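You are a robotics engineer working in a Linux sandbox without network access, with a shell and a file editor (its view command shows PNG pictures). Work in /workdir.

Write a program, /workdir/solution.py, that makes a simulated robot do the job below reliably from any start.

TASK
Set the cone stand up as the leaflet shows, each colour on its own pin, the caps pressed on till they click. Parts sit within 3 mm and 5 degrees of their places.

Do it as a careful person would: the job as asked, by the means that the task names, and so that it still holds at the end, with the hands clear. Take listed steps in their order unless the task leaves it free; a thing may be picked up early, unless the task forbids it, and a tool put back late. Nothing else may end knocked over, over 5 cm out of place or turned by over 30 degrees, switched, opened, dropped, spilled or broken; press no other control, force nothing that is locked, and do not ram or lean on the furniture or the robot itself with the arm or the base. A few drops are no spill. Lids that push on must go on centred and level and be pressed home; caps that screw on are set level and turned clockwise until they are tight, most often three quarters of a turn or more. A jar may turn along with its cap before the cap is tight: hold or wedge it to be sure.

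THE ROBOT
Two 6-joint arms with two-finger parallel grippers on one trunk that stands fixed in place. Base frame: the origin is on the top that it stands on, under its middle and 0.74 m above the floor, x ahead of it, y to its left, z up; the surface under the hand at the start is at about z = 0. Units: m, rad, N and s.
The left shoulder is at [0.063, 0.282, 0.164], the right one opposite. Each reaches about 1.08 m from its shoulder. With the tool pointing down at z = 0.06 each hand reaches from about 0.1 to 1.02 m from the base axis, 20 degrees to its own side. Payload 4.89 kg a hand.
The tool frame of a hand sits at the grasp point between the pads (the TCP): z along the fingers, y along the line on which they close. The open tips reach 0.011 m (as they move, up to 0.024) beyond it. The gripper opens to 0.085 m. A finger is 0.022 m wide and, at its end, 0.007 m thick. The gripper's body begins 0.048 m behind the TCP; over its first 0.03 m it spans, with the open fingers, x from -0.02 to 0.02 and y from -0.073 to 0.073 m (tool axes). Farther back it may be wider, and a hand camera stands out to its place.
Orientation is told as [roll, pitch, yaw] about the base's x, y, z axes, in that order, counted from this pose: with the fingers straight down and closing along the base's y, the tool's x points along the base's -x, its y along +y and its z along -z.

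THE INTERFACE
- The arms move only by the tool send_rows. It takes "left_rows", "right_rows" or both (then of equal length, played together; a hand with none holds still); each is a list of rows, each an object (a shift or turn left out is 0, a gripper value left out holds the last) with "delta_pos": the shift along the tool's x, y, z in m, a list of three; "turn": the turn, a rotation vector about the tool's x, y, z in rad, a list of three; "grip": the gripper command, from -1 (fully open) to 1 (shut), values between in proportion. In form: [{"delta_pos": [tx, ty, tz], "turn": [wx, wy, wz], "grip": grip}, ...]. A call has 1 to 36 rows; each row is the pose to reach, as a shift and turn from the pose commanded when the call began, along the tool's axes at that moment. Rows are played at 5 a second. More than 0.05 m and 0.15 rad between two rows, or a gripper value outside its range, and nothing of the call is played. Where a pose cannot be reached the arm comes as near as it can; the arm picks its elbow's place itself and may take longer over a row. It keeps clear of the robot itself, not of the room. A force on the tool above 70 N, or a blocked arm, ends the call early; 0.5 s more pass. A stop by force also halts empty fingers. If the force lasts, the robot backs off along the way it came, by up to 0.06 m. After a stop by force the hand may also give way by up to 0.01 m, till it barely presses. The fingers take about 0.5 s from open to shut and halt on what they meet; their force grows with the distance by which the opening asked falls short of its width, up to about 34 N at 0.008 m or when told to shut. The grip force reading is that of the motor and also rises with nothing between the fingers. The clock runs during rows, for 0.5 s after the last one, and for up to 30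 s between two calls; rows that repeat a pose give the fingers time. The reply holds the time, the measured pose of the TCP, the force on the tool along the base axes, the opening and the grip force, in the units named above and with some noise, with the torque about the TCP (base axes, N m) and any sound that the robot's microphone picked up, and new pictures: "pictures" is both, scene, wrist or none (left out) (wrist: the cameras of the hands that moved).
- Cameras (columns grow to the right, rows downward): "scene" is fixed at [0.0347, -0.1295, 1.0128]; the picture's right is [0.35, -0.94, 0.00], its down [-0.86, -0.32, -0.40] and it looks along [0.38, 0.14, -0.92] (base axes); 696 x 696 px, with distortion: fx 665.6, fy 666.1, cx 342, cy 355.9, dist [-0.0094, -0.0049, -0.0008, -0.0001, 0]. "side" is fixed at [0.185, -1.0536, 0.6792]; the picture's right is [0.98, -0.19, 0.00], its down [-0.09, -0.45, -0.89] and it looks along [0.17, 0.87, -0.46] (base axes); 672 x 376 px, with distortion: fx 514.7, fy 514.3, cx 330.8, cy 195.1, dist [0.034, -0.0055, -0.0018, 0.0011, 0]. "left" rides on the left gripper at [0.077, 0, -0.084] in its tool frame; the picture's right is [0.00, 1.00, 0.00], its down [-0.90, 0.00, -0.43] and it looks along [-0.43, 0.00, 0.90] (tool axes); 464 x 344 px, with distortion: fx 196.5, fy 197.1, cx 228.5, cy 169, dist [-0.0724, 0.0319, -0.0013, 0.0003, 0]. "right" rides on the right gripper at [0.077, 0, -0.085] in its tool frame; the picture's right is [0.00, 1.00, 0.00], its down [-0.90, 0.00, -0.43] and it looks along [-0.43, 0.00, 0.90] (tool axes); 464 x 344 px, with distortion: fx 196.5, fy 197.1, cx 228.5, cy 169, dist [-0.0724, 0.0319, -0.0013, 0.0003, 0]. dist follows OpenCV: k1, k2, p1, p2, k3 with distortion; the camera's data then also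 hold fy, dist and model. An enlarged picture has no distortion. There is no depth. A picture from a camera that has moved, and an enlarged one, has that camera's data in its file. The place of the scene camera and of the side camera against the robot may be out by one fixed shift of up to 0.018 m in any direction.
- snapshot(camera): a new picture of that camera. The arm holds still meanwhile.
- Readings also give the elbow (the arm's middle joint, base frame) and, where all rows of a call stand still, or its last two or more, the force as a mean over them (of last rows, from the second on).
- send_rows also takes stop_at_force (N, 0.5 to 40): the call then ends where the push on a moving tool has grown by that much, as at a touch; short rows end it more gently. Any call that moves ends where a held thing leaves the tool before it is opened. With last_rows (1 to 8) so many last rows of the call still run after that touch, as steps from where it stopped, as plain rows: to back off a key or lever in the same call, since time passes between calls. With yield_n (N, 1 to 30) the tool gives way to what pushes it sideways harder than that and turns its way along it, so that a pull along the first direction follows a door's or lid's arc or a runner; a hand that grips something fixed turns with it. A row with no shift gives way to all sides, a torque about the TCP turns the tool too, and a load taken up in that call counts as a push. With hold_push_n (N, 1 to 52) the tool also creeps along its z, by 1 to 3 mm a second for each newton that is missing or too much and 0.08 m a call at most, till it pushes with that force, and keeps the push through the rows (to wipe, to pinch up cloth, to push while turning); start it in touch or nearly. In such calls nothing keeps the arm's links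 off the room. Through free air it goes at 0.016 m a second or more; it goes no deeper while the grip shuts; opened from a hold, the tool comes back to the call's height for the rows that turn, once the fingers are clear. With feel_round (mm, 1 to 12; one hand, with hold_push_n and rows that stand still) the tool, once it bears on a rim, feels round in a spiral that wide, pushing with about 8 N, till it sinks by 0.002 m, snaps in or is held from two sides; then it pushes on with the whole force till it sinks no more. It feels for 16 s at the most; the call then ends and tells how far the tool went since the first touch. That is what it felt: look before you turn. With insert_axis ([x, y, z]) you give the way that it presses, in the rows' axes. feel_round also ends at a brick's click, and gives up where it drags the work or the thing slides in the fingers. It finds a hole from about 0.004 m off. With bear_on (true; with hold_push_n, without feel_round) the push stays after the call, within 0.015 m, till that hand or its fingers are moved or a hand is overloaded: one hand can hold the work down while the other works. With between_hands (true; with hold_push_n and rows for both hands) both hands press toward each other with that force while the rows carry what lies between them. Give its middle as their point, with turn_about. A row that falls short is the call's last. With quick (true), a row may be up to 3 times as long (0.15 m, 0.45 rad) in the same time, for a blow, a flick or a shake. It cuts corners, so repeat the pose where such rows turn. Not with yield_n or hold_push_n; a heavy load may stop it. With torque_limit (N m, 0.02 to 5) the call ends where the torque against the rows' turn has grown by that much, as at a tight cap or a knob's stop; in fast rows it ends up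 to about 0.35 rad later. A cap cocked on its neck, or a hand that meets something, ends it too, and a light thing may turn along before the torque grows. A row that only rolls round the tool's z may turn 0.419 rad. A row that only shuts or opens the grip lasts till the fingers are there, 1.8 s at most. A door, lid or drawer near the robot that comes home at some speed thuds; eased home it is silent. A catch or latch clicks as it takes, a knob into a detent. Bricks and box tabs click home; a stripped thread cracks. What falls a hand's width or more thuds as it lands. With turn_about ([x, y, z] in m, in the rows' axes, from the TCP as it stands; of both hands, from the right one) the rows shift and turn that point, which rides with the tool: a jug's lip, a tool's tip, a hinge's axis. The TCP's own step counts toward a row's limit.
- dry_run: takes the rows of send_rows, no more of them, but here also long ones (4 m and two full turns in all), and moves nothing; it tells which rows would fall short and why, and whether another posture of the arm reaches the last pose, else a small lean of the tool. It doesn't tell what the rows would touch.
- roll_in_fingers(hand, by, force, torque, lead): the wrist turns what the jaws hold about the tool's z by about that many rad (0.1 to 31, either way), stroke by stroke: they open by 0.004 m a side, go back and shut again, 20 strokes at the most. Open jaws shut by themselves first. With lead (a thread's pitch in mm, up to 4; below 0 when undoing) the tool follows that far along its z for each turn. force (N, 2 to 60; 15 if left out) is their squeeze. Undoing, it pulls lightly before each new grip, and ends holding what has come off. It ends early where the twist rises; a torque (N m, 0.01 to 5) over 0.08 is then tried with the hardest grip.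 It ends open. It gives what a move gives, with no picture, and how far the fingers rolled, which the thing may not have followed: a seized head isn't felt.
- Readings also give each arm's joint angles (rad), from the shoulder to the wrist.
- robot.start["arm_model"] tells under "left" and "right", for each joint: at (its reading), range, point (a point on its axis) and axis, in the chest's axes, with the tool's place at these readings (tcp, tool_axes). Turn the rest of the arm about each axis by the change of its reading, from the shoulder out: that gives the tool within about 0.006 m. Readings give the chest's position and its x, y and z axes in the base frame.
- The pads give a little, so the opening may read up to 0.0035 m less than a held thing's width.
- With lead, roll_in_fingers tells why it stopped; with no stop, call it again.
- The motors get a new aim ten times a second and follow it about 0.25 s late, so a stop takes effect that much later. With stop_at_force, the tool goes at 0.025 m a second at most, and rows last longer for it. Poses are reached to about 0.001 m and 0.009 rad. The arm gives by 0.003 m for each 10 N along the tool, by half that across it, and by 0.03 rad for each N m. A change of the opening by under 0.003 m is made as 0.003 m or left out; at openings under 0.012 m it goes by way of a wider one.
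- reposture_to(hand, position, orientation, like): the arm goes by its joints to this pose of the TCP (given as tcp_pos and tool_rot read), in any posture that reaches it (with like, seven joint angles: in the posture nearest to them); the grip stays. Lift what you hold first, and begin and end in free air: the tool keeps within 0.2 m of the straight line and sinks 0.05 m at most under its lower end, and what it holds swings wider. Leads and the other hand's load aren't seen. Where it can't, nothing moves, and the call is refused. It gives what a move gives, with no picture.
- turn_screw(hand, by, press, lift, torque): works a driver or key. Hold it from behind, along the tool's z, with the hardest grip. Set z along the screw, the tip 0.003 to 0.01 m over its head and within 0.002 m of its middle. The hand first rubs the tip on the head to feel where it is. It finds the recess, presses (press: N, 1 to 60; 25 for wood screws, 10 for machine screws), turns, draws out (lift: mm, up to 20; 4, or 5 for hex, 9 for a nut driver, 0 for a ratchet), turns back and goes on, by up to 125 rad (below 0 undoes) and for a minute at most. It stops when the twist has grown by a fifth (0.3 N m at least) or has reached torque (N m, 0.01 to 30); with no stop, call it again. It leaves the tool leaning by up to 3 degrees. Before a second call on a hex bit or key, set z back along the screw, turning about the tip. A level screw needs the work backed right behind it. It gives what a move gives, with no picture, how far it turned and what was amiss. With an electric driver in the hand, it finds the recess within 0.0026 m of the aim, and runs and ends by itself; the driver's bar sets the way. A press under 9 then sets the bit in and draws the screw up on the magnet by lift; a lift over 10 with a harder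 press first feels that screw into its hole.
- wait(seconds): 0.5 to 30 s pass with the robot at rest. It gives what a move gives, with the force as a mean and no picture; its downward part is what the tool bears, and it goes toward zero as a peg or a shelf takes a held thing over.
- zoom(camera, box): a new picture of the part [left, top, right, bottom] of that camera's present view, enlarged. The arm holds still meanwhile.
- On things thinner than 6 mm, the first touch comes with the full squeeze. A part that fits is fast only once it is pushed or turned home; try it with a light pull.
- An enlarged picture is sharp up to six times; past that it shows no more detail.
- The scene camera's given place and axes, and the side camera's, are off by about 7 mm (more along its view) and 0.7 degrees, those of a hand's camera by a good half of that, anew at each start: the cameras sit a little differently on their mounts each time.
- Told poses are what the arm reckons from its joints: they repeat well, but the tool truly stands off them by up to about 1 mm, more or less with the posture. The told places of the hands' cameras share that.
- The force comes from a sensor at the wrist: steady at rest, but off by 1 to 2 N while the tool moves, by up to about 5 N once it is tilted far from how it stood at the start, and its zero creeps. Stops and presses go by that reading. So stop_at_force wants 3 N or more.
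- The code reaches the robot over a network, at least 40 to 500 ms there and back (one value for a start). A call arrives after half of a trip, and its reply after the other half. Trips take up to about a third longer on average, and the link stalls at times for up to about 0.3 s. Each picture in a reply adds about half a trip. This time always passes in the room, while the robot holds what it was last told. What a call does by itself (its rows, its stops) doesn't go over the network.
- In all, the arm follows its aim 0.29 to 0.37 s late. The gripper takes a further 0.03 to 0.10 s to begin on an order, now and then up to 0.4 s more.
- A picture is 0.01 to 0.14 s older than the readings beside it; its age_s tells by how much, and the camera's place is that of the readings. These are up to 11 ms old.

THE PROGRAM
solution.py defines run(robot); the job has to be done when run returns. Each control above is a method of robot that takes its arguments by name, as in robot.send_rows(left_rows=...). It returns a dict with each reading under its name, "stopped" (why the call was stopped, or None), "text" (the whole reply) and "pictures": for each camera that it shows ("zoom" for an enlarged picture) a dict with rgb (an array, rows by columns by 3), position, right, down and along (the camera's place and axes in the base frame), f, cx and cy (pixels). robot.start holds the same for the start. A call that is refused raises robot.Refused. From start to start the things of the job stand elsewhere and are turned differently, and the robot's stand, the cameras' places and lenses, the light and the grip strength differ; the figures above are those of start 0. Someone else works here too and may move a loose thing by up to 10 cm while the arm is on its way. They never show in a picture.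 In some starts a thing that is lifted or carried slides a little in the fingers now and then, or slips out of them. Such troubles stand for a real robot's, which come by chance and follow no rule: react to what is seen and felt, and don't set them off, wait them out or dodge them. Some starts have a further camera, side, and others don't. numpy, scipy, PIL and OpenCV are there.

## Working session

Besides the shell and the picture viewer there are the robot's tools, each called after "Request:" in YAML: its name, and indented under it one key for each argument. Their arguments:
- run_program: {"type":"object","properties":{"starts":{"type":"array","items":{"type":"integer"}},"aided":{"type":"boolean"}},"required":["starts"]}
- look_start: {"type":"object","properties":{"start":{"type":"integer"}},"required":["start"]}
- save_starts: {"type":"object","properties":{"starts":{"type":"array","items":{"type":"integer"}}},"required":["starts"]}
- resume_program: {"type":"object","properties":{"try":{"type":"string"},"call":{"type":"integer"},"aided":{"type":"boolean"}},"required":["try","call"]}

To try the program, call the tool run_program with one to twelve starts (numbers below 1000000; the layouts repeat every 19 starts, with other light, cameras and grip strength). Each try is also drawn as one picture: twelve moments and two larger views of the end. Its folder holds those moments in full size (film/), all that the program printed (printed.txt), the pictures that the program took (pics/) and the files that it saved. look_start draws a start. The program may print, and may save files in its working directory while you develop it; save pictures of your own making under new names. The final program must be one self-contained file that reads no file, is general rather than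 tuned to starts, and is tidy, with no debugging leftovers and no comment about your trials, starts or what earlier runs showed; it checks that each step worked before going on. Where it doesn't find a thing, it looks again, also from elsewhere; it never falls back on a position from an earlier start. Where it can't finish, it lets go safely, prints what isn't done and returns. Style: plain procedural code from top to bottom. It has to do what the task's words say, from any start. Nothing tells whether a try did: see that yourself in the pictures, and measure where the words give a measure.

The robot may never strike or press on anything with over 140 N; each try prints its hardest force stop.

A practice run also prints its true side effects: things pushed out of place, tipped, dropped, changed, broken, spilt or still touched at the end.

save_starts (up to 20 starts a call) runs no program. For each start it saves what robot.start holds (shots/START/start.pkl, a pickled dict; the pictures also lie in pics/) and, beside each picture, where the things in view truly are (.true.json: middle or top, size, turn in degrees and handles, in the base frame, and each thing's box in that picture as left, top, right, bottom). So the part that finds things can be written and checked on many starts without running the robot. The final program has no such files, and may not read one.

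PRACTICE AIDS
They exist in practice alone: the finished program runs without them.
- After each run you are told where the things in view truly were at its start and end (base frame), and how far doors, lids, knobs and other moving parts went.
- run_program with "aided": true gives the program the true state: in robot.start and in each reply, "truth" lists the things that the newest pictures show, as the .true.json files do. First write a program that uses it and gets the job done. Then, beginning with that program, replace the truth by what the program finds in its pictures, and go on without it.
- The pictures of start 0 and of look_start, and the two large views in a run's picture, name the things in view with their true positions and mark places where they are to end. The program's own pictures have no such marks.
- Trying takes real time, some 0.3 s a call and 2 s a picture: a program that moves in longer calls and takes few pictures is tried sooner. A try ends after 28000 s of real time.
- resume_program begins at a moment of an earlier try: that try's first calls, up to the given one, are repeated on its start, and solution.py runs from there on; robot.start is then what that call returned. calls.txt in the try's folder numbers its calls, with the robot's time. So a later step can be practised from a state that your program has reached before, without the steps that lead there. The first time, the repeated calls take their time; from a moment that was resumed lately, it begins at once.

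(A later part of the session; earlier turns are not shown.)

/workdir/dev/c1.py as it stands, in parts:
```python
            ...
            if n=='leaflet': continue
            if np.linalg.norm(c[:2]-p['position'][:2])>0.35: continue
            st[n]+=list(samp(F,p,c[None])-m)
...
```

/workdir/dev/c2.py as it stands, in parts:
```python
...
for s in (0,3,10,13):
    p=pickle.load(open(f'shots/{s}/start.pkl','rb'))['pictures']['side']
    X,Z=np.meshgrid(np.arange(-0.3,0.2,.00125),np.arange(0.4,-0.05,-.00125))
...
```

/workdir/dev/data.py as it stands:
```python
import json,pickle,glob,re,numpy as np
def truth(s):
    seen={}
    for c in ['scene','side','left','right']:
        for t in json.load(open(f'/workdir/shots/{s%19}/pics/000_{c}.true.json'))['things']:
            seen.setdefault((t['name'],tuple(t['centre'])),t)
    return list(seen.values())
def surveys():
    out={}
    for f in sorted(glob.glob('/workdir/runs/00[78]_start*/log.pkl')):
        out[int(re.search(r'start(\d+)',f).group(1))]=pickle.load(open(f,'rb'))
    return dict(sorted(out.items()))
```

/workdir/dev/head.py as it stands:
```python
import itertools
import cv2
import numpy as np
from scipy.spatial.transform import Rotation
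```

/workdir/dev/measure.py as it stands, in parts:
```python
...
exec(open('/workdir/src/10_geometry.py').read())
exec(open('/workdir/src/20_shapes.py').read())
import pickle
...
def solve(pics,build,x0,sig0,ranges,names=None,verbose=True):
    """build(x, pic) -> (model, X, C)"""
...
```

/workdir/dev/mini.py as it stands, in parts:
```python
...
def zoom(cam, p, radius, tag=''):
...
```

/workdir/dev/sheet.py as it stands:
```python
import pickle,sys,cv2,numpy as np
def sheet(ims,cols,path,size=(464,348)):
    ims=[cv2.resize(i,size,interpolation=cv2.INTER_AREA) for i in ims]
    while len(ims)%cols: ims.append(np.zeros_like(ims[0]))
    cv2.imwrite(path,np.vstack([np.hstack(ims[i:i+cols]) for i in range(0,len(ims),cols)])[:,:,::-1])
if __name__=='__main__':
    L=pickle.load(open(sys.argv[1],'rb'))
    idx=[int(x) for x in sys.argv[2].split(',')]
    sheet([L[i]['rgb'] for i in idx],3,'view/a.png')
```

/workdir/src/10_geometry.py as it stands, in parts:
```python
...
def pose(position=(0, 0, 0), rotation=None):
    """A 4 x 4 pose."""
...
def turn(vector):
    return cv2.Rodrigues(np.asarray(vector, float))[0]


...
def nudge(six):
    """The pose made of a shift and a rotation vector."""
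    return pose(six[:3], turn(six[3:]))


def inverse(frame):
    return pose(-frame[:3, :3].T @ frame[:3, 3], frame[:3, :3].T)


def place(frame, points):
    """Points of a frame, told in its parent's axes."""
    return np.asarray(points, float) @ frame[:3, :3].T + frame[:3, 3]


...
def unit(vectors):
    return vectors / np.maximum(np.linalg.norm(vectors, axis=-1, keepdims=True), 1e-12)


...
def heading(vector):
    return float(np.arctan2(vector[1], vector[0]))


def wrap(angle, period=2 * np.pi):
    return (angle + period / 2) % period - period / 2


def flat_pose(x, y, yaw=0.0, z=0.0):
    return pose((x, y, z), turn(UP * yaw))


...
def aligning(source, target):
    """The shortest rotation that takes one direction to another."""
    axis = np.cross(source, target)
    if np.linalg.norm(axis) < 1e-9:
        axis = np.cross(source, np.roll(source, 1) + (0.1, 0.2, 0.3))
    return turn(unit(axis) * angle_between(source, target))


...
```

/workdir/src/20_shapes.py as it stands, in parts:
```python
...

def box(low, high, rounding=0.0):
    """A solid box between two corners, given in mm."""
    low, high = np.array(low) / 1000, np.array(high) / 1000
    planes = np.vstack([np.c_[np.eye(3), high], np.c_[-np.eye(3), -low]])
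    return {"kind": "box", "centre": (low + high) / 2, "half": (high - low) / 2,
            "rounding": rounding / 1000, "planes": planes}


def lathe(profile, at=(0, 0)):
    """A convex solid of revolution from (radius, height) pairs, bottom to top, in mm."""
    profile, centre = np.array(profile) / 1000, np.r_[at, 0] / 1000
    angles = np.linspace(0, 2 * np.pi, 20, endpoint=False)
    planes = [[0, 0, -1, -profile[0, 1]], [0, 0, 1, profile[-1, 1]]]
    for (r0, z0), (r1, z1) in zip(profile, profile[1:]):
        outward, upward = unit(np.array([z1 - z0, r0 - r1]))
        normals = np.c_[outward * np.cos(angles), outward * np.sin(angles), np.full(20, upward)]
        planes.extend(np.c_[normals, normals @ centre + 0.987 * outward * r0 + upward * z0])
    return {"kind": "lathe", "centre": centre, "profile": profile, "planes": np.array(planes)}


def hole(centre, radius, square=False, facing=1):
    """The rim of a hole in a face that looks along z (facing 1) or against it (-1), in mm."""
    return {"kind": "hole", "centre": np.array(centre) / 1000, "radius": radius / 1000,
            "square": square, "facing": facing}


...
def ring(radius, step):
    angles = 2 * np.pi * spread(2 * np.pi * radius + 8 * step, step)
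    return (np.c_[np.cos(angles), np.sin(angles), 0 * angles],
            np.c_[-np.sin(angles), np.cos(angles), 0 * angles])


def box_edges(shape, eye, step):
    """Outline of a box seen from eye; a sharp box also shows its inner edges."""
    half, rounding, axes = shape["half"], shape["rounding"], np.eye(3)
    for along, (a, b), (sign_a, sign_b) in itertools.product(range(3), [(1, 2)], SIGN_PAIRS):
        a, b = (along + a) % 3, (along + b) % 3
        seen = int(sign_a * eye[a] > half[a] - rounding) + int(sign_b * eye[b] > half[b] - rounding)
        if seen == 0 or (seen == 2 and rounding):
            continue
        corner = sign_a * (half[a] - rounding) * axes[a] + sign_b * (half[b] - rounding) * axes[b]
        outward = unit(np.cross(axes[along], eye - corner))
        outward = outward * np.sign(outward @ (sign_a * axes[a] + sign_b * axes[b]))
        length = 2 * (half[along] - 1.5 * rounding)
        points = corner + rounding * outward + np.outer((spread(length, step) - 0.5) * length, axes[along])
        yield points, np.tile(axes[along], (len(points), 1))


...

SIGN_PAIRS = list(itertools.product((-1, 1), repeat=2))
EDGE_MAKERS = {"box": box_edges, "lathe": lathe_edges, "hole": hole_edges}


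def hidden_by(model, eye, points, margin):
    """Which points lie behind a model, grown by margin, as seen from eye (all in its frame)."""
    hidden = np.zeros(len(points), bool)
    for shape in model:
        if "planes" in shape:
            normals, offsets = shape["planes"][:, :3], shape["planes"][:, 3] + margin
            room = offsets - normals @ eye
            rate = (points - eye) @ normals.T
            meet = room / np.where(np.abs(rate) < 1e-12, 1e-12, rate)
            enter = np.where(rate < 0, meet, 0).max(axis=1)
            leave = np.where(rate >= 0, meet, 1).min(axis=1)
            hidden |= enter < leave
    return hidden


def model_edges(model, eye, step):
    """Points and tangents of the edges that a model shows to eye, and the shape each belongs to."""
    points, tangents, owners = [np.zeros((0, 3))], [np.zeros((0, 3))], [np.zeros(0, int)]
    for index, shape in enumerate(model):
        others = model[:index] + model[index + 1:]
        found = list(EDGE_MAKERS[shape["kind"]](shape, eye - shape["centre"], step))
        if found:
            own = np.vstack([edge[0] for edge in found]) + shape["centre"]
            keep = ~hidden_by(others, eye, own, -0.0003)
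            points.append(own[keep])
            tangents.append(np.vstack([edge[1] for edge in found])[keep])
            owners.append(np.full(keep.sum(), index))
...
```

View /workdir/view/a.png

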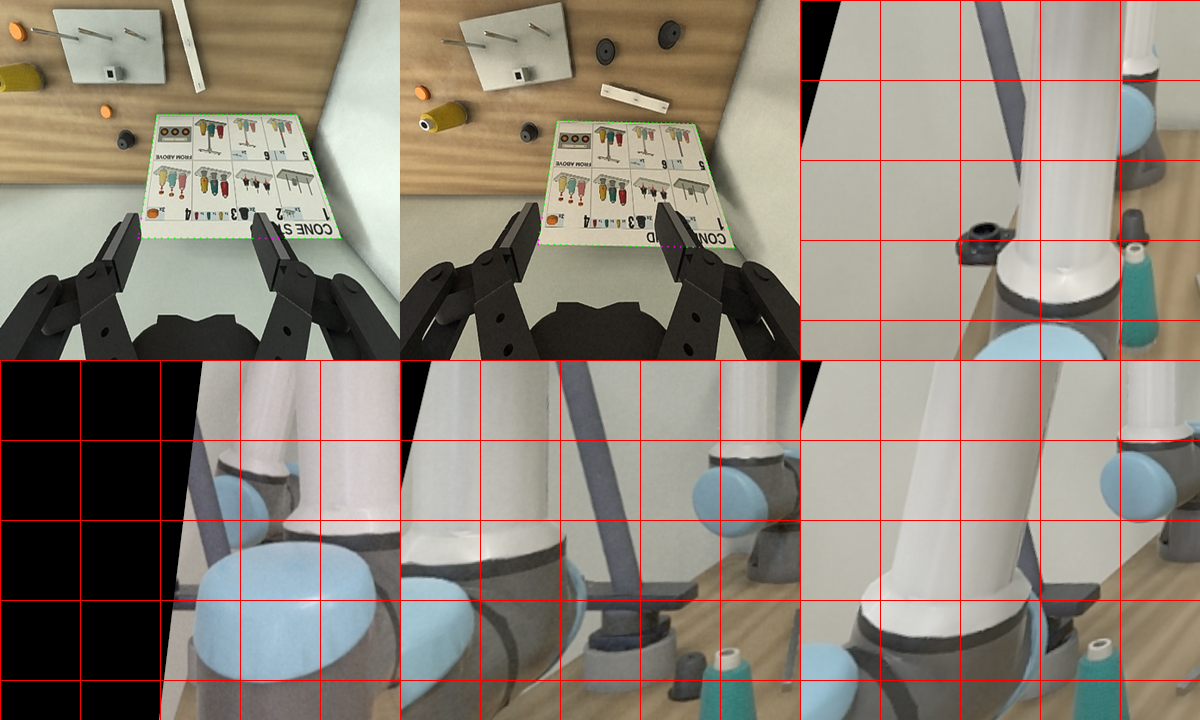

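```bash
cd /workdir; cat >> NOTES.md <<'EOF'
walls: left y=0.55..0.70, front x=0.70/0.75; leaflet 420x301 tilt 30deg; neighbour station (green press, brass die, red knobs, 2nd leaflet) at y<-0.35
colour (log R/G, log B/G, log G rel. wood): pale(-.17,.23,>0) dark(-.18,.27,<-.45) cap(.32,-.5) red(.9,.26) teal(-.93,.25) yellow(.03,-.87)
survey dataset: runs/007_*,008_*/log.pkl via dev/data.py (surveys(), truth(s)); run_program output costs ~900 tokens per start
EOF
python3 - <<'EOF'
s=open('src/20_shapes.py').read()
s=s.replace('''    low, high = np.array(low) / 1000, np.array(high) / 1000
    planes = np.vstack([np.c_[np.eye(3), high], np.c_[-np.eye(3), -low]])
    return {"kind": "box", "centre": (low + high) / 2, "half": (high - low) / 2,
            "rounding": rounding / 1000, "planes": planes}
''','''    low, high = np.minimum(one, other) / 1000, np.maximum(one, other) / 1000
    return {"kind": "box", "centre": (low + high) / 2, "half": (high - low) / 2, "rounding": rounding / 1000,
            "planes": np.vstack([np.c_[np.eye(3), high], np.c_[-np.eye(3), -low]]),
            "corners": np.array(list(itertools.product(*zip(low, high))))}
''').replace('def box(low, high, rounding=0.0):','def box(one, other, rounding=0.0):')
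s=s.replace('''    return {"kind": "lathe", "centre": centre, "profile": profile, "planes": np.array(planes)}
''','''    corners = [centre + (r * np.cos(a), r * np.sin(a), z) for r, z in profile for a in angles]
    return {"kind": "lathe", "centre": centre, "profile": profile,
            "planes": np.array(planes), "corners": np.array(corners)}


def filler(shape):
    """A solid that takes up room but whose edges are not matched in pictures."""
    return dict(shape, kind="filler")
''')
s=s.replace('''    for along, (a, b), (sign_a, sign_b) in itertools.product(range(3), [(1, 2)], SIGN_PAIRS):
        a, b = (along + a) % 3, (along + b) % 3
''','''    for along, sign_a, sign_b in itertools.product(range(3), (-1, 1), (-1, 1)):
        a, b = (along + 1) % 3, (along + 2) % 3
''')
s=s.replace('''SIGN_PAIRS = list(itertools.product((-1, 1), repeat=2))
EDGE_MAKERS = {"box": box_edges, "lathe": lathe_edges, "hole": hole_edges}
''','''EDGE_MAKERS = {"box": box_edges, "lathe": lathe_edges, "hole": hole_edges, "filler": lambda *_: ()}


def solids(model):
    return [shape for shape in model if shape["kind"] != "hole"]


def corners_of(model):
    return np.vstack([shape["corners"] for shape in solids(model)])


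def distance_to(model, points):
    """A lower bound on how far points are from a model, in its frame; below 0 inside it."""
    return np.min([(points @ shape["planes"][:, :3].T - shape["planes"][:, 3]).max(axis=-1)
                   for shape in solids(model)], axis=0)
''')
s=s[:s.index('def hidden_by')]+'''def hidden_by(model, eye, points, margin):
    """Which points lie behind a model, grown by margin, as seen from eye (all in its frame)."""
    hidden = np.zeros(len(points), bool)
    for shape in solids(model):
        normals, offsets = shape["planes"][:, :3], shape["planes"][:, 3] + margin
        rate = (points - eye) @ normals.T
        meet = (offsets - normals @ eye) / np.where(np.abs(rate) < 1e-12, 1e-12, rate)
        hidden |= np.where(rate < 0, meet, 0).max(axis=1).clip(0) < np.where(rate >= 0, meet, 1).min(axis=1).clip(None, 1)
    return hidden


def model_edges(model, eye, step):
    """Points and tangents of the edges that a model shows to eye."""
    points, tangents = [np.zeros((0, 3))], [np.zeros((0, 3))]
    for shape in model:
        found = list(EDGE_MAKERS[shape["kind"]](shape, eye - shape["centre"], step))
        if found:
            own = np.vstack([edge[0] for edge in found]) + shape["centre"]
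            others = [other for other in model if other is not shape and other["kind"] != "filler"]
            keep = ~hidden_by(others, eye, own, -0.0003)
            points.append(own[keep])
            tangents.append(np.vstack([edge[1] for edge in found])[keep])
    return np.vstack(points), np.vstack(tangents)


'''
open('src/20_shapes.py','w').write(s)
EOF
cp dev/head.py src/00_head.py
cat > src/00_head.py <<'EOF'
"""Assembles the cone stand as its leaflet shows: holders, cones, caps, mast, guide.

The hand cameras survey the table and are calibrated on the stand's base. Every part is
measured by matching the edges of its model, both before it is taken and again in the hand,
is lowered into place under a force limit, and is looked at once more after it is let go.
"""
import itertools

import cv2
import numpy as np
from scipy.spatial import cKDTree
from scipy.spatial.transform import Rotation

HANDS = ("left", "right")
OTHER = {"left": "right", "right": "left"}
SIDE = {"left": 1, "right": -1}


class Setback(Exception):
    """A step did not work out and may be tried again."""


EOF
cat > src/30_parts.py <<'EOF'
# ---------------------------------------------------------------- the parts

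PINS = [(-82, -18), (0, -18), (82, -18)]
SOCKET = (0, 44)
CONE_ORDER = ("red", "teal", "yellow")

# Each part's z is up once assembled, with the origin in the middle of its underside.
MODELS = {
    "base": [box((-125, -65, 0), (125, 65, 18), 4), box((-13, 31, 13), (13, 57, 58), 1.1),
             hole(SOCKET + (57.8,), 6.37, square=True)]
            + [lathe([(3, 18), (3, 142.5), (1.35, 146)], pin) for pin in PINS],
    "leaflet": [box((-210, 0, 0), (210, 1, 301), 0.4), filler(box((-210, 1, 0), (210, 60, 301))),
                filler(box((-210, 60, 30), (210, 170, 160)))],
    "holder": [lathe([(25, 0), (25, 4)]), lathe([(20.5, 4), (16, 37.8), (14, 41)]),
               hole((0, 0, 41), 3.5), hole((0, 0, 0), 4.5, facing=-1)],
    "cone": [lathe([(24.5, 0), (23.5, 9)]), lathe([(26.3, 9), (29.3, 13.3), (20.4, 98), (12, 102.3)]),
             lathe([(12, 102.3), (10.5, 113.2)]), hole((0, 0, 113.2), 6.85), hole((0, 0, 0), 21, facing=-1)],
    "cap": [lathe([(16, 0), (16, 10), (13, 13.6)]), hole((0, 0, 0), 4.2, facing=-1)],
    "mast": [box((-6, -6, 0), (6, 6, 250))],
    "guide": [box((-95, -12.5, 25.2), (95, 12.5, 30.8), 1.4), box((-12.6, -12.6, 0), (12.6, 12.6, 27), 1.3),
              hole((0, 0, 0.2), 6.37, square=True, facing=-1)]
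             + [filler(box((x - 6, -1.5, 30), (x + 6, 1.5, 43))) for x in (-82, 0, 82)],
}
MIDDLES = {kind: (corners_of(model[:2]).min(axis=0) + corners_of(model[:2]).max(axis=0)) / 2
           for kind, model in MODELS.items()}

# Spheres (x, y, z, radius in mm) that enclose a part while it is carried.
LOAD_SPHERES = {
    "holder": [(0, 0, 8, 27), (0, 0, 26, 22)],
    "cone": [(0, 0, 15, 32), (0, 0, 45, 30), (0, 0, 75, 27), (0, 0, 97, 22)],
    "cap": [(0, 0, 6, 18)],
    "mast": [(0, 0, z, 11) for z in np.linspace(5, 245, 17)],
    "guide": [(x, 0, 30, 17) for x in np.linspace(-86, 86, 11)] + [(0, 0, 10, 21)],
}


def symmetries(kind):
    """Poses in a part's frame that leave it looking the same."""
    count = {"mast": 4, "guide": 2}.get(kind, 24)
    spins = [flat_pose(0, 0, 2 * np.pi * index / count) for index in range(count)]
    if kind == "mast":
        spins += [pose((0, 0, 0.25), turn((np.pi, 0, 0))) @ spin for spin in spins]
    return spins


def resting(kind, rotation):
    """The pose of a part that rests on the table, turned so, with its middle over the origin."""
    middle = rotation @ MIDDLES[kind]
    return pose((-middle[0], -middle[1], -(corners_of(MODELS[kind]) @ rotation[2]).min()), rotation)


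def lying(kind, degrees, axis=(0, 1, 0)):
    return resting(kind, turn(np.radians(degrees) * np.array(axis)))


# The ways in which each part can rest, the usual one first.
RESTS = {
    "base": [pose()],
    "leaflet": [pose((0, -0.0965, 0), turn((-np.radians(30), 0, 0)))],
    "holder": [lying("holder", 0), lying("holder", 180), lying("holder", 105)],
    "cone": [lying("cone", 0), lying("cone", 96)],
    "cap": [lying("cap", 0), lying("cap", 180), lying("cap", 90)],
    "mast": [lying("mast", 90)],
    "guide": [lying("guide", 0), lying("guide", 90, (1, 0, 0)), lying("guide", 17),
              lying("guide", 132, (1, 0, 0))],
}

# The robot's own camera post.
POST = [lathe([(58, 0), (58, 90)], (-10, 0)), box((-110, -30, 85), (74, 30, 118)),
        box((-70, -25, 110), (12, 25, 220)), box((-110, -25, 220), (-15, 25, 400)),
        box((-220, -25, 400), (-55, 25, 720)), box((-230, -80, 700), (-20, 80, 900))]


def new_part(kind, colour):
    return {"kind": kind, "colour": colour, "model": MODELS[kind], "pose": None,
            "hand": None, "grip": None, "on_base": None}


def name_of(part):
    return f"{part['colour']} cone" if part["kind"] == "cone" else part["kind"]


def middle_of(part, at=None):
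    return place(part["pose"] if at is None else at, MIDDLES[part["kind"]])


def known(job, without=()):
    """Everything whose place is known."""
    return [part for part in job["parts"] if part["pose"] is not None and all(part is not p for p in without)]


def load_of(job, hand):
    return next((part for part in job["parts"] if part["hand"] == hand), None)


def set_pose(job, part, at):
    """Notes where a part is; what is fitted to the base goes along with it."""
    part["pose"] = at
    if part["hand"]:
        part["grip"] = inverse(tool(job, part["hand"])) @ at
    for other in job["parts"]:
        if part is job["base"] and other["on_base"] is not None:
            other["pose"] = at @ other["on_base"]


EOF
cat > src/40_arm.py <<'EOF'
# ---------------------------------------------------------------- the arms and the room they need

SHOULDER_HEIGHT, SHOULDER_OFFSET, WRIST_OFFSET = 0.164, 0.138, 0.134
UPPER_ARM, FOREARM, WRIST_LINK, HAND_LENGTH = 0.425, 0.392, 0.100, 0.242
JOINT_RANGES = np.array([(-2.9, 2.9), (-1.6, 1.9), (0.35, 2.8), (-1.1, 4.7), (0.25, 2.89), (-2.98, 2.98)])
FULLY_OPEN = 0.085


def tool(job, hand):
    state = job["state"]
    rotation = Rotation.from_euler("xyz", state[f"{hand}_tool_rot"]).as_matrix()
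    return pose(state[f"{hand}_tcp_pos"], rotation @ TOOL_DOWN)


def opening_of(job, hand):
    return float(np.clip(job["state"][f"{hand}_gripper_width"], 0, FULLY_OPEN))


def finger_tip(opening):
    """How far the tips reach beyond the TCP."""
    return 0.024 - 0.057 + np.sqrt(0.057 ** 2 - (opening / 2 - 0.006) ** 2)


def gripper_model(opening):
    """What the hand's own camera sees of the gripper."""
    half, tip = 500 * opening, 1000 * finger_tip(opening)
    model = [box((-19, -44, -72), (19, 44, -47))]
    for side in (-1, 1):
        model += [box((-11, side * half, tip - 39), (11, side * (half + 8), tip)),
                  box((-8, side * half, tip - 39), (8, side * (half + 14), tip - 5)),
                  box((-15, side * (half - 1), -72), (15, side * 76, tip - 37)),
                  box((-19, side * (half / 2 - 1), -72), (19, side * (half + 10), tip - 58))]
    return model


def hand_spheres(opening, load=None, grip=None):
    """Rows of x, y, z and radius in the tool's frame; the first twelve are the finger pads."""
    half, tip = 500 * opening, 1000 * finger_tip(opening)
    spheres = [(x, side * (half + y), tip - z, radius) for side in (-1, 1) for x in (-6, 6)
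               for y, z, radius in ((4, 4, 5.5), (6.5, 14, 7.5), (6.5, 28, 7.5))]
    for side in (-1, 1):
        near = np.array([0, side * (half + 23), tip - 51])
        far = np.array([0, side * 57, -68 - 20 * (opening / FULLY_OPEN) ** 2])
        spheres += [(*(near + share * (far - near)), 14) for share in (0, 0.5, 1)]
        spheres += [(x, side * (half + 8), tip - 45, 9) for x in (-7, 7)] + [(0, side * 22, -72, 23)]
    spheres += [(0, 0, -68, 22), (-42, 0, -95, 22), (-42, 0, -108, 22), (81, 0, -99, 20), (55, 0, -114, 10)]
    spheres += [(0, 0, -z, 44) for z in (122, 150, 180)]
    spheres = np.array(spheres, float) / 1000
    if load is not None:
        carried = np.array(LOAD_SPHERES[load["kind"]], float) / 1000
        spheres = np.vstack([spheres, np.c_[place(grip, carried[:, :3]), carried[:, 3]]])
    return spheres


def arm_posture(job, hand, tools):
    """Joint angles for tool poses (NaN out of reach), and spheres round the arm from foot to wrist."""
    side, foot = SIDE[hand], job["feet"][hand]
    along, across = tools[:, :3, 2], tools[:, :3, 0]
    wrist = tools[:, :3, 3] - HAND_LENGTH * along
    out = wrist - foot
    with np.errstate(invalid="ignore"):
        azimuth = np.arctan2(out[:, 1], out[:, 0]) + side * np.arcsin(WRIST_OFFSET / np.hypot(out[:, 0], out[:, 1]))
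        ahead = np.c_[np.cos(azimuth), np.sin(azimuth), 0 * azimuth]
        left = np.cross(UP, ahead)
        link = unit(np.cross(along, left))
        shoulder = foot + SHOULDER_HEIGHT * UP
        forward = np.sum((wrist - WRIST_LINK * link - shoulder) * ahead, axis=1)
        upward = (wrist - WRIST_LINK * link - shoulder)[:, 2]
        bend = np.arccos((forward ** 2 + upward ** 2 - UPPER_ARM ** 2 - FOREARM ** 2) / (2 * UPPER_ARM * FOREARM))
    lift = np.arctan2(forward, upward) - np.arctan2(FOREARM * np.sin(bend), UPPER_ARM + FOREARM * np.cos(bend))
    pitch = np.arctan2(-link[:, 2], np.sum(link * ahead, axis=1))
    roll = np.arctan2(np.sum(np.cross(-link, across) * along, axis=1), -np.sum(link * across, axis=1))
    joints = np.c_[azimuth, lift, bend, lift + bend - pitch, np.arccos(np.sum(along * left, axis=1).clip(-1, 1)), roll]

    inward = -side * left
    elbow = shoulder + UPPER_ARM * (np.sin(lift)[:, None] * ahead + np.cos(lift)[:, None] * UP)
    cuff = wrist - WRIST_LINK * link - WRIST_OFFSET * inward
    stretches = [(foot + 0.03 * UP + 0 * left, shoulder + 0 * left, 3, 0.078),
                 (shoulder + 0.07 * inward, shoulder + 0.15 * inward, 2, 0.078),
                 (shoulder + SHOULDER_OFFSET * inward, elbow + SHOULDER_OFFSET * inward, 8, 0.062),
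                 (elbow + 0.15 * inward, elbow, 3, 0.075), (elbow, cuff, 8, 0.052),
                 (cuff - 0.005 * inward, cuff + WRIST_OFFSET * inward, 3, 0.055),
                 (wrist - 0.115 * link, wrist - 0.05 * link, 2, 0.054),
                 (wrist - 0.015 * along, wrist + 0.03 * along, 2, 0.054)]
    centres = [first + share * (last - first) for first, last, count, _ in stretches
               for share in np.linspace(0, 1, count)]
    radii = [radius for _, _, count, radius in stretches for _ in range(count)]
    return joints, np.nan_to_num(np.stack(centres, axis=1), nan=-9.0), np.array(radii)


FOOT_SPHERES, TRUNK_SPHERES, WRIST_SPHERES = 5, 13, 27


def arm_spheres(job, hand, tools, opening, load=None, grip=None):
    """Joint angles, and centres and radii of the spheres round the arm, the hand and its load."""
    tools = np.asarray(tools)
    joints, centres, radii = arm_posture(job, hand, tools)
    own = hand_spheres(opening, load, grip)
    in_room = np.einsum("nij,kj->nki", tools[:, :3, :3], own[:, :3]) + tools[:, None, :3, 3]
    return joints, np.concatenate([centres, in_room], axis=1), np.r_[radii, own[:, 3]]


def standing_spheres(job, hand, at=None):
    load = load_of(job, hand)
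    _, centres, radii = arm_spheres(job, hand, [tool(job, hand) if at is None else at],
                                    opening_of(job, hand), load, load and load["grip"])
    return centres[0], radii


def sphere_gaps(centres, radii, other_centres, other_radii):
    """For each pose, the least gap between two sets of spheres."""
    squares = (np.sum(centres ** 2, axis=-1)[..., None] + np.sum(other_centres ** 2, axis=-1)[..., None, :]
               - 2 * centres @ np.swapaxes(other_centres, -1, -2))
    return (np.sqrt(squares.clip(0)) - radii[:, None] - other_radii).min(axis=(1, 2))


def model_gaps(model, at, centres, radii):
    """For each pose, the least gap between its spheres and a model."""
    local = place(inverse(at), centres)
    corners = corners_of(model)
    gaps = np.linalg.norm(local - local.clip(corners.min(axis=0), corners.max(axis=0)), axis=-1)
    near = gaps - radii < 0.04
    gaps[near] = np.maximum(distance_to(model, local[near]), np.where(gaps[near] > 0, gaps[near], -1))
    return (gaps - radii).min(axis=1)


def room_gaps(job, joints, centres, radii, without=(), at_table=False):
    """For each pose, the gaps to the table, the walls, the robot's fixed parts and every thing."""
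    moving, sizes = centres[:, FOOT_SPHERES:], radii[FOOT_SPHERES:]
    heights = moving[..., 2] - sizes
    if at_table:
        pads = WRIST_SPHERES + 4 - FOOT_SPHERES
        heights[:, pads:pads + 12] = 1
    in_range = np.all((joints > JOINT_RANGES[:, 0]) & (joints < JOINT_RANGES[:, 1]), axis=1)
    gaps = [np.where(in_range, 1.0, -1.0), heights.min(axis=1),
            (job["walls"] - moving[..., :2] - sizes[:, None]).min(axis=(1, 2)),
            model_gaps(POST, pose(), moving, sizes),
            sphere_gaps(centres[:, WRIST_SPHERES:], radii[WRIST_SPHERES:],
                        centres[:, :TRUNK_SPHERES], radii[:TRUNK_SPHERES]),
            (job["clutter"].query(moving, distance_upper_bound=0.15)[0] - sizes).min(axis=1).clip(None, 1)]
    gaps += [model_gaps(part["model"], part["pose"], moving, sizes) for part in known(job, without) if not part["hand"]]
    return np.stack(gaps, axis=1)


def risk(gaps, least=0.002):
    """A cost for each pose that rises as its gaps close, and is very high where one is too small."""
    shortfall = (least - gaps).clip(0).max(axis=1)
    return np.exp(-gaps.clip(0) / 0.012).sum(axis=1) + np.where(shortfall > 0, BLOCKED * (1 + shortfall), 0)


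BLOCKED = 1000.0


def pose_gaps(job, hand, tools, opening, load=None, grip=None, without=(), at_table=False):
    """Joint angles and all gaps for tool poses, with the other arm where it stands."""
    joints, centres, radii = arm_spheres(job, hand, tools, opening, load, grip)
    to_other = sphere_gaps(centres, radii, *standing_spheres(job, OTHER[hand])) - 0.005
    return joints, np.c_[room_gaps(job, joints, centres, radii, without, at_table), to_other]


EOF
cat > src/50_vision.py <<'EOF'
# ---------------------------------------------------------------- pictures

CAMERA_MOUNT = pose((0.077, 0, -0.0843), np.array([[0, -0.9028, -0.4301], [1, 0, 0], [0, -0.4301, 0.9028]]))

# Log of red and of blue over green, counted from the table's wood: lowest and highest.
TINTS = {"wood": ((-0.10, -0.14), (0.09, 0.11)), "grey": ((-0.36, 0.13), (-0.06, 0.48)),
         "orange": ((0.13, -1.4), (0.62, -0.04)), "red": ((0.45, 0.0), (1.6, 0.6)),
         "teal": ((-1.8, 0.0), (-0.5, 0.6)), "yellow": ((-0.22, -1.7), (0.13, -0.38))}


def camera_pose(job, picture):
    return picture["told"] @ job["camera_fix"][picture["hand"]]


def project(job, picture, points):
    """Pixels and depths of points."""
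    local = place(inverse(camera_pose(job, picture)), points)
    depth = local[..., 2]
    return local[..., :2] / np.maximum(depth, 0.005)[..., None] * picture["f"] + picture["centre"], depth


def on_plane(job, picture, pixels, height):
    """Where the rays through pixels meet a level plane."""
    camera = camera_pose(job, picture)
    slopes = (np.asarray(pixels, float) - picture["centre"]) / picture["f"]
    rays = np.concatenate([slopes, np.ones_like(slopes[..., :1])], axis=-1) @ camera[:3, :3].T
    return camera[:3, 3] + rays * ((height - camera[2, 3]) / np.minimum(rays[..., 2:], -1e-3))


def look_up(job, picture, image, points):
    """The values of an image at points of the room; 0 outside it."""
    pixels, depth = project(job, picture, points)
    columns, rows = np.moveaxis(np.round(pixels).astype(int), -1, 0)
    inside = (depth > 0.02) & (columns >= 0) & (columns < image.shape[1]) & (rows >= 0) & (rows < image.shape[0])
    return np.where(inside, image[rows * inside, columns * inside], 0)


def read_picture(job, hand, shot):
    """A picture together with where the robot stood when it was taken."""
    left, _, right = np.linalg.svd(np.c_[shot["right"], shot["down"], shot["along"]])
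    rgb = np.asarray(shot["rgb"], np.float32)
    load = load_of(job, hand)
    screens = [(gripper_model(opening_of(job, hand)), tool(job, hand))]
    own, other = standing_spheres(job, hand), standing_spheres(job, OTHER[hand])
    return {"hand": hand, "told": pose(shot["position"], left @ right), "f": shot["f"],
            "centre": np.array([shot["cx"], shot["cy"]]), "rgb": rgb,
            "smooth": cv2.GaussianBlur(22 * np.sqrt(rgb + 10), (0, 0), 0.8),
            "screens": screens, "load": load, "load_pose": load and load["pose"],
            "arms": (np.vstack([own[0][:WRIST_SPHERES - 3], other[0]]), np.r_[own[1][:WRIST_SPHERES - 3], other[1]])}


def photograph(job, hand, points=None, margin=0.012):
    """A picture by a hand's camera: of all it sees, or enlarged to show some points."""
    lens = job["lenses"][hand]
    size = np.array(lens["rgb"].shape[1::-1])
    low, high = np.zeros(2), size
    if points is not None:
        local = place(inverse(tool(job, hand) @ CAMERA_MOUNT @ job["camera_fix"][hand]), np.atleast_2d(points))
        depth = local[:, 2:].clip(0.03)
        rays = np.c_[(local[:, :2] / depth).clip(-1.4, 1.4), np.ones(len(local))]
        matrix = np.array([[lens["f"], 0, lens["cx"]], [0, lens.get("fy", lens["f"]), lens["cy"]], [0, 0, 1]])
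        pixels = cv2.projectPoints(rays, np.zeros(3), np.zeros(3), matrix, np.asarray(lens.get("dist", [0.0] * 5), float))[0][:, 0]
        pad = margin * lens["f"] / depth
        low, high = (pixels - pad).min(axis=0).clip(0, size), (pixels + pad).max(axis=0).clip(0, size)
        half = size / 2 * np.clip(((high - low) / size).max(), 1 / 6, 1)
        middle = ((low + high) / 2).clip(half, size - half)
        low, high = middle - half, middle + half
    reply = job["robot"].zoom(camera=hand, box=[int(round(value)) for value in (*low, *high)])
    return read_picture(job, hand, reply["pictures"]["zoom"])


def portrait(job, hand, part, margin=0.012):
    return photograph(job, hand, place(part["pose"], corners_of(part["model"])), margin)


def fill_hull(job, picture, mask, points):
    pixels, depth = project(job, picture, points)
    if depth.max() > 0.005:
        hull = cv2.convexHull(np.round(pixels.clip(-4000, 4000) * 4).astype(np.int32))
        cv2.fillConvexPoly(mask, hull, 1, cv2.LINE_8, 2)


def silhouette(job, picture, model, at, grow=0.0):
    mask = np.zeros(picture["rgb"].shape[:2], np.uint8)
    for shape in solids(model):
        corners = shape["corners"] + grow * np.sign(np.round(shape["corners"] - shape["corners"].mean(axis=0), 6))
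        fill_hull(job, picture, mask, place(at, corners))
    return mask > 0


def robot_mask(job, picture):
    """The pixels that show the robot."""
    if "robot" not in picture:
        mask = np.zeros(picture["rgb"].shape[:2], np.uint8)
        eye = camera_pose(job, picture)[:3, 3]
        circle = ring(1, 1)[0]
        for centre, radius in zip(*picture["arms"]):
            if project(job, picture, centre)[1] > radius:
                fill_hull(job, picture, mask, centre + 1.05 * radius * circle @ aligning(UP, unit(centre - eye)).T)
        mask = (mask > 0) | silhouette(job, picture, POST[:4], pose(), 0.003)
        picture["robot"] = mask | silhouette(job, picture, *picture["screens"][0], 0.003)
    return picture["robot"]


def taken_mask(job, picture, without=()):
    """The pixels that show the robot or a thing whose place is known."""
    mask = robot_mask(job, picture).copy()
    for part in known(job, without):
        at = picture["load_pose"] if part is picture["load"] else part["pose"]
        mask |= silhouette(job, picture, part["model"], at, 0.003)
    return mask


def table_mask(job, picture):
    """The pixels whose rays end on the table, ahead of the robot and short of the walls."""
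    rows, columns = np.indices(picture["rgb"].shape[:2])
    ground = on_plane(job, picture, np.dstack([columns, rows]), 0.0)
    return (ground[..., 0] > -0.06) & np.all(ground[..., :2] < job["walls"], axis=-1) & (ground[..., 1] > -1.5)


def colours(job, picture):
    """Masks of the colours in a picture, judged against the table's wood."""
    if "colours" not in picture:
        logs = np.log(cv2.GaussianBlur(picture["rgb"], (0, 0), 0.8) + 6)
        tint = np.dstack([logs[..., 0] - logs[..., 1], logs[..., 2] - logs[..., 1], logs[..., 1]])
        wood = job["wood"].get(picture["hand"])
        if picture["f"] < job["lenses"][picture["hand"]]["f"] * 1.3 or wood is None:
            samples = tint[table_mask(job, picture) & ~robot_mask(job, picture)][::7]
            wood = np.array([0.18, -0.33, 4.6]) if wood is None else wood
            for width in (0.2, 0.12, 0.08):
                close = samples[np.linalg.norm(samples[:, :2] - wood[:2], axis=1) < width]
                wood = np.median(close, axis=0) if len(close) > 300 else wood
            job["wood"][picture["hand"]] = wood
        tint -= wood
        masks = {name: np.all((tint[..., :2] > low) & (tint[..., :2] < high), axis=-1)
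                 for name, (low, high) in TINTS.items()}
        masks["black"] = masks["grey"] & (tint[..., 2] < -0.3)
        masks["pale"] = masks["grey"] & (tint[..., 2] > -0.55)
        picture["colours"] = masks
    return picture["colours"]


# ---------------------------------------------------------------- matching a model's edges

ON_TABLE = np.array([0.02, 0.02, 0.0005, 0.002, 0.002, 0.3])
UNBOUND = np.array([0.01, 0.01, 0.01, 0.2, 0.2, 0.2])
CAMERA_DOUBT = np.array([0.004, 0.004, 0.004, 0.007, 0.007, 0.007])


def visible_edges(job, picture, part, at):
    """Points of a part's edges that are in plain view, with their pixels and normals there."""
    eye = camera_pose(job, picture)[:3, 3]
    step = 5 * np.linalg.norm(eye - middle_of(part, at)) / picture["f"]
    points, tangents = model_edges(part["model"], place(inverse(at), eye), step)
    points, tangents = place(at, points), tangents @ at[:3, :3].T
    pixels, depth = project(job, picture, points)
    keep = (depth > 0.03) & np.all((pixels > 4) & (pixels < np.array(picture["rgb"].shape[1::-1]) - 5), axis=1)
    screens = picture["screens"] + [(other["model"], picture["load_pose"] if other is picture["load"] else other["pose"])
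                                    for other in known(job, [part])]
    for model, frame in screens:
        if keep.any():
            back = inverse(frame)
            local_eye, local = place(back, eye), place(back, points[keep])
            corners = 1000 * corners_of(model)
            close = hidden_by([box(corners.min(axis=0), corners.max(axis=0))], local_eye, local, 0.001)
            keep[np.flatnonzero(keep)[close]] = ~hidden_by(model, local_eye, local[close], 0.001)
    points, pixels = points[keep], pixels[keep]
    along = unit(project(job, picture, points + 1e-4 * tangents[keep])[0] - pixels)
    return points, pixels, np.c_[-along[:, 1], along[:, 0]]


def nearest_edges(picture, pixels, normals, reach):
    """Along each normal: the offset in pixels of the likeliest edge within reach, and how clear it is."""
    offsets = np.arange(-reach - 1.5, reach + 1.6, 0.5)
    line = pixels[:, None] + offsets[None, :, None] * normals[:, None]
    sideways = np.c_[-normals[:, 1], normals[:, 0]][:, None]
    profile = sum(cv2.remap(picture["smooth"], (line + shift * sideways).astype(np.float32), None,
                            cv2.INTER_LINEAR, borderMode=cv2.BORDER_REPLICATE) for shift in range(-2, 3)) / 5
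    slope, offsets = np.linalg.norm(profile[:, 4:] - profile[:, :-4], axis=2), offsets[2:-2]
    peaks = (slope[:, 1:-1] >= slope[:, :-2]) & (slope[:, 1:-1] > slope[:, 2:])
    merit = peaks * slope[:, 1:-1].clip(0, 40) * np.exp(-1.1 * (offsets[1:-1] / reach) ** 2)
    rows, best = np.arange(len(pixels)), merit.argmax(axis=1) + 1
    before, strength, after = (slope[rows, best + shift] for shift in (-1, 0, 1))
    fraction = (0.5 * (before - after) / np.minimum(before - 2 * strength + after, -1e-6)).clip(-1, 1)
    return offsets[best] + 0.5 * fraction, ((strength - 4) / 16).clip(0, 1) * (merit.max(axis=1) > 0)


def edge_equations(job, picture, part, at, reach):
    """Per edge point: how it moves with the part and with the camera, its offset, weight and tolerance."""
    points, pixels, normals = visible_edges(job, picture, part, at)
    if len(points) < 6:
        return np.zeros((0, 16))
    camera = camera_pose(job, picture)
    local = place(inverse(camera), points)
    span = float(np.clip(reach * picture["f"] / np.median(local[:, 2]), 2.5, 40))
    offsets, clarity = nearest_edges(picture, pixels, normals, span)
    push = np.c_[normals, -np.sum(normals * local[:, :2], axis=1) / local[:, 2]] * picture["f"] / local[:, 2:]
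    in_room = push @ camera[:3, :3].T
    share = min(1.0, 80 / len(points))
    return np.c_[in_room, np.cross(points - middle_of(part, at), in_room), -push, -np.cross(local, push),
                 offsets, clarity, np.full(len(points), share), np.full(len(points), max(0.9, span / 3))]


def fit(job, part, pictures, start, freedom, reach, calibrate=False):
    """Moves a part's model onto the edges in pictures; gives its pose and the share of edges found.

    freedom holds the expected error of the start along and about the base's axes. With calibrate,
    the place of the camera on its hand is corrected as well.
    """
    doubt = np.r_[freedom, CAMERA_DOUBT * calibrate]
    at, moved, support = start, np.zeros(12), 0.0
    for width in np.r_[reach, np.geomspace(reach, 0.0005, 6), 0.0005]:
        rows = np.vstack([edge_equations(job, picture, part, at, width) for picture in pictures])
        if len(rows) < 12:
            return start, 0.0
        slopes, (offsets, clarity, share, tolerance) = rows[:, :12] * doubt, rows[:, 12:].T
        step = np.zeros(12)
        for _ in range(6):
            misses = offsets - slopes @ step
            weights = clarity * share / (1 + (misses / tolerance) ** 2) ** 2
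            step = np.linalg.solve(slopes.T @ (slopes * weights[:, None]) + np.eye(12),
                                   slopes.T @ (weights * offsets) - moved)
        moved += step
        step = step * doubt
        pivot = middle_of(part, at)
        at = pose(pivot) @ nudge(step[:6]) @ pose(-pivot) @ at
        job["camera_fix"][pictures[0]["hand"]] = job["camera_fix"][pictures[0]["hand"]] @ nudge(step[6:])
        support = float(np.mean((np.abs(misses) < 1.2) * np.minimum(1, 4 * clarity)))
    return at, support


def likeness(job, part, pictures, at):
    """How well a part's outline and its colour agree in pictures, and how much of it is in view."""
    hits = misses = seen = 0.0
    for picture in pictures:
        body = silhouette(job, picture, part["model"], at)
        if not body.any():
            continue
        free = ~taken_mask(job, picture, [part])
        masks = colours(job, picture)
        rim = silhouette(job, picture, part["model"], at, 0.008) & ~body & free
        pixels = project(job, picture, place(at, corners_of(part["model"])))[0]
        framed = np.mean(np.all((pixels >= 0) & (pixels < body.shape[::-1]), axis=1))
        own = masks[part["colour"]]
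        spared = masks["grey"] if part["kind"] == "cone" else False
        hits += np.sum(body & free & own) / body.sum()
        misses += (np.sum(body & free & ~own & ~spared) + np.sum(rim & own)) / body.sum()
        seen = max(seen, framed * np.sum(body & free) / body.sum())
    return hits / (hits + misses + 0.02), seen


EOF
cat > src/55_search.py <<'EOF'
# ---------------------------------------------------------------- finding things

MAP_STEP = 0.003
MAP_X, MAP_Y = np.arange(-0.05, 0.9, MAP_STEP), np.arange(-0.7, 0.8, MAP_STEP)

# Length, width and height of the flat pale top by which a part is found.
SLABS = {"base": (0.25, 0.13, 0.018), "guide": (0.19, 0.025, 0.028), "mast": (0.25, 0.012, 0.012),
         "leaflet": (0.42, 0.19, 0.0)}


def ground_share(job, pictures, images, masks, height):
    """A map of a level plane: of the pictures that show each spot, the share in which it is marked."""
    spots = np.stack(np.meshgrid(MAP_X, MAP_Y, [height], indexing="ij"), axis=-1)[:, :, 0]
    votes = np.array([look_up(job, picture, mask * (1 + image), spots)
                      for picture, image, mask in zip(pictures, images, masks)])
    seen = (votes > 0).sum(axis=0)
    return ((votes == 2).sum(axis=0) / np.maximum(seen, 1)).astype(np.float32), seen > 0


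def find_walls(job, pictures):
    """The table ends at the walls ahead and on the left."""
    wood, _ = ground_share(job, pictures, [colours(job, p)["wood"] for p in pictures],
                           [~robot_mask(job, p) for p in pictures], 0.0)
    table = cv2.morphologyEx((wood > 0.3).astype(np.uint8), cv2.MORPH_OPEN, np.ones((9, 9), np.uint8))
    rows, columns = np.flatnonzero(table.sum(axis=1) > 30), np.flatnonzero(table.sum(axis=0) > 30)
    if len(rows) and len(columns):
        job["walls"] = np.array([MAP_X[rows[-1]], MAP_Y[columns[-1]]])


def slab_guesses(job, part, pictures, allowed):
    """Places and directions where a pale oblong of a part's size stands out from the table."""
    length, width, height = SLABS[part["kind"]]
    free = [~taken_mask(job, picture, [part]) & table_mask(job, picture) for picture in pictures]
    if part["kind"] == "leaflet":
        wood, seen = ground_share(job, pictures, [colours(job, p)["wood"] for p in pictures], free, height)
        share = (wood == 0).astype(np.float32)
    else:
        share, seen = ground_share(job, pictures, [colours(job, p)["pale"] for p in pictures], free, height)
    signed = np.where(seen, 2 * share - 1, 0).astype(np.float32)
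    span = np.arange(-int(0.6 * np.hypot(length, width) / MAP_STEP), int(0.6 * np.hypot(length, width) / MAP_STEP) + 1)
    x, y = np.meshgrid(span * MAP_STEP, span * MAP_STEP, indexing="ij")
    best, best_yaw = np.full(signed.shape, -2.0), np.zeros(signed.shape)
    for yaw in np.radians(np.arange(0, 180, 2 if width < 0.02 else 4)):
        outside = np.maximum(np.abs(x * np.cos(yaw) + y * np.sin(yaw)) - length / 2,
                             np.abs(y * np.cos(yaw) - x * np.sin(yaw)) - width / 2)
        inner, rim = outside <= 0, (outside > 0.002) & (outside < 0.011)
        score = cv2.filter2D(signed, -1, (inner / inner.sum() - rim / rim.sum()).astype(np.float32) / 2,
                             borderType=cv2.BORDER_CONSTANT)
        best_yaw[score > best] = yaw
        best = np.maximum(best, score)
    spots = np.stack(np.meshgrid(MAP_X, MAP_Y, indexing="ij"), axis=-1)
    best[~allowed(spots)] = -2
    for _ in range(2):
        peak = np.unravel_index(best.argmax(), best.shape)
        if best[peak] > 0.35:
            yield (*spots[peak], best_yaw[peak])
        best[np.linalg.norm(spots - spots[peak], axis=-1) < 0.06] = -2


def blob_guesses(job, part, pictures, allowed):
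    """Places and directions of patches of a part's colour that have about its size."""
    guesses = []
    for picture in pictures:
        mask = colours(job, picture)[part["colour"]] & ~taken_mask(job, picture, [part])
        mask = cv2.morphologyEx(mask.astype(np.uint8), cv2.MORPH_OPEN, np.ones((3, 3), np.uint8))
        for outline in cv2.findContours(mask, cv2.RETR_EXTERNAL, cv2.CHAIN_APPROX_NONE)[0]:
            moments = cv2.moments(outline)
            if moments["m00"] < 25:
                continue
            pixel = np.array([moments["m10"], moments["m01"]]) / moments["m00"]
            spot = on_plane(job, picture, pixel, MIDDLES[part["kind"]][2])
            if not allowed(spot[:2]):
                continue
            usual = silhouette(job, picture, part["model"], flat_pose(*spot[:2]) @ RESTS[part["kind"]][0]).sum()
            if 0.3 < moments["m00"] / max(usual, 1) < 3:
                guesses.append((abs(np.log(moments["m00"] / usual)), picture, pixel, outline[:, 0]))
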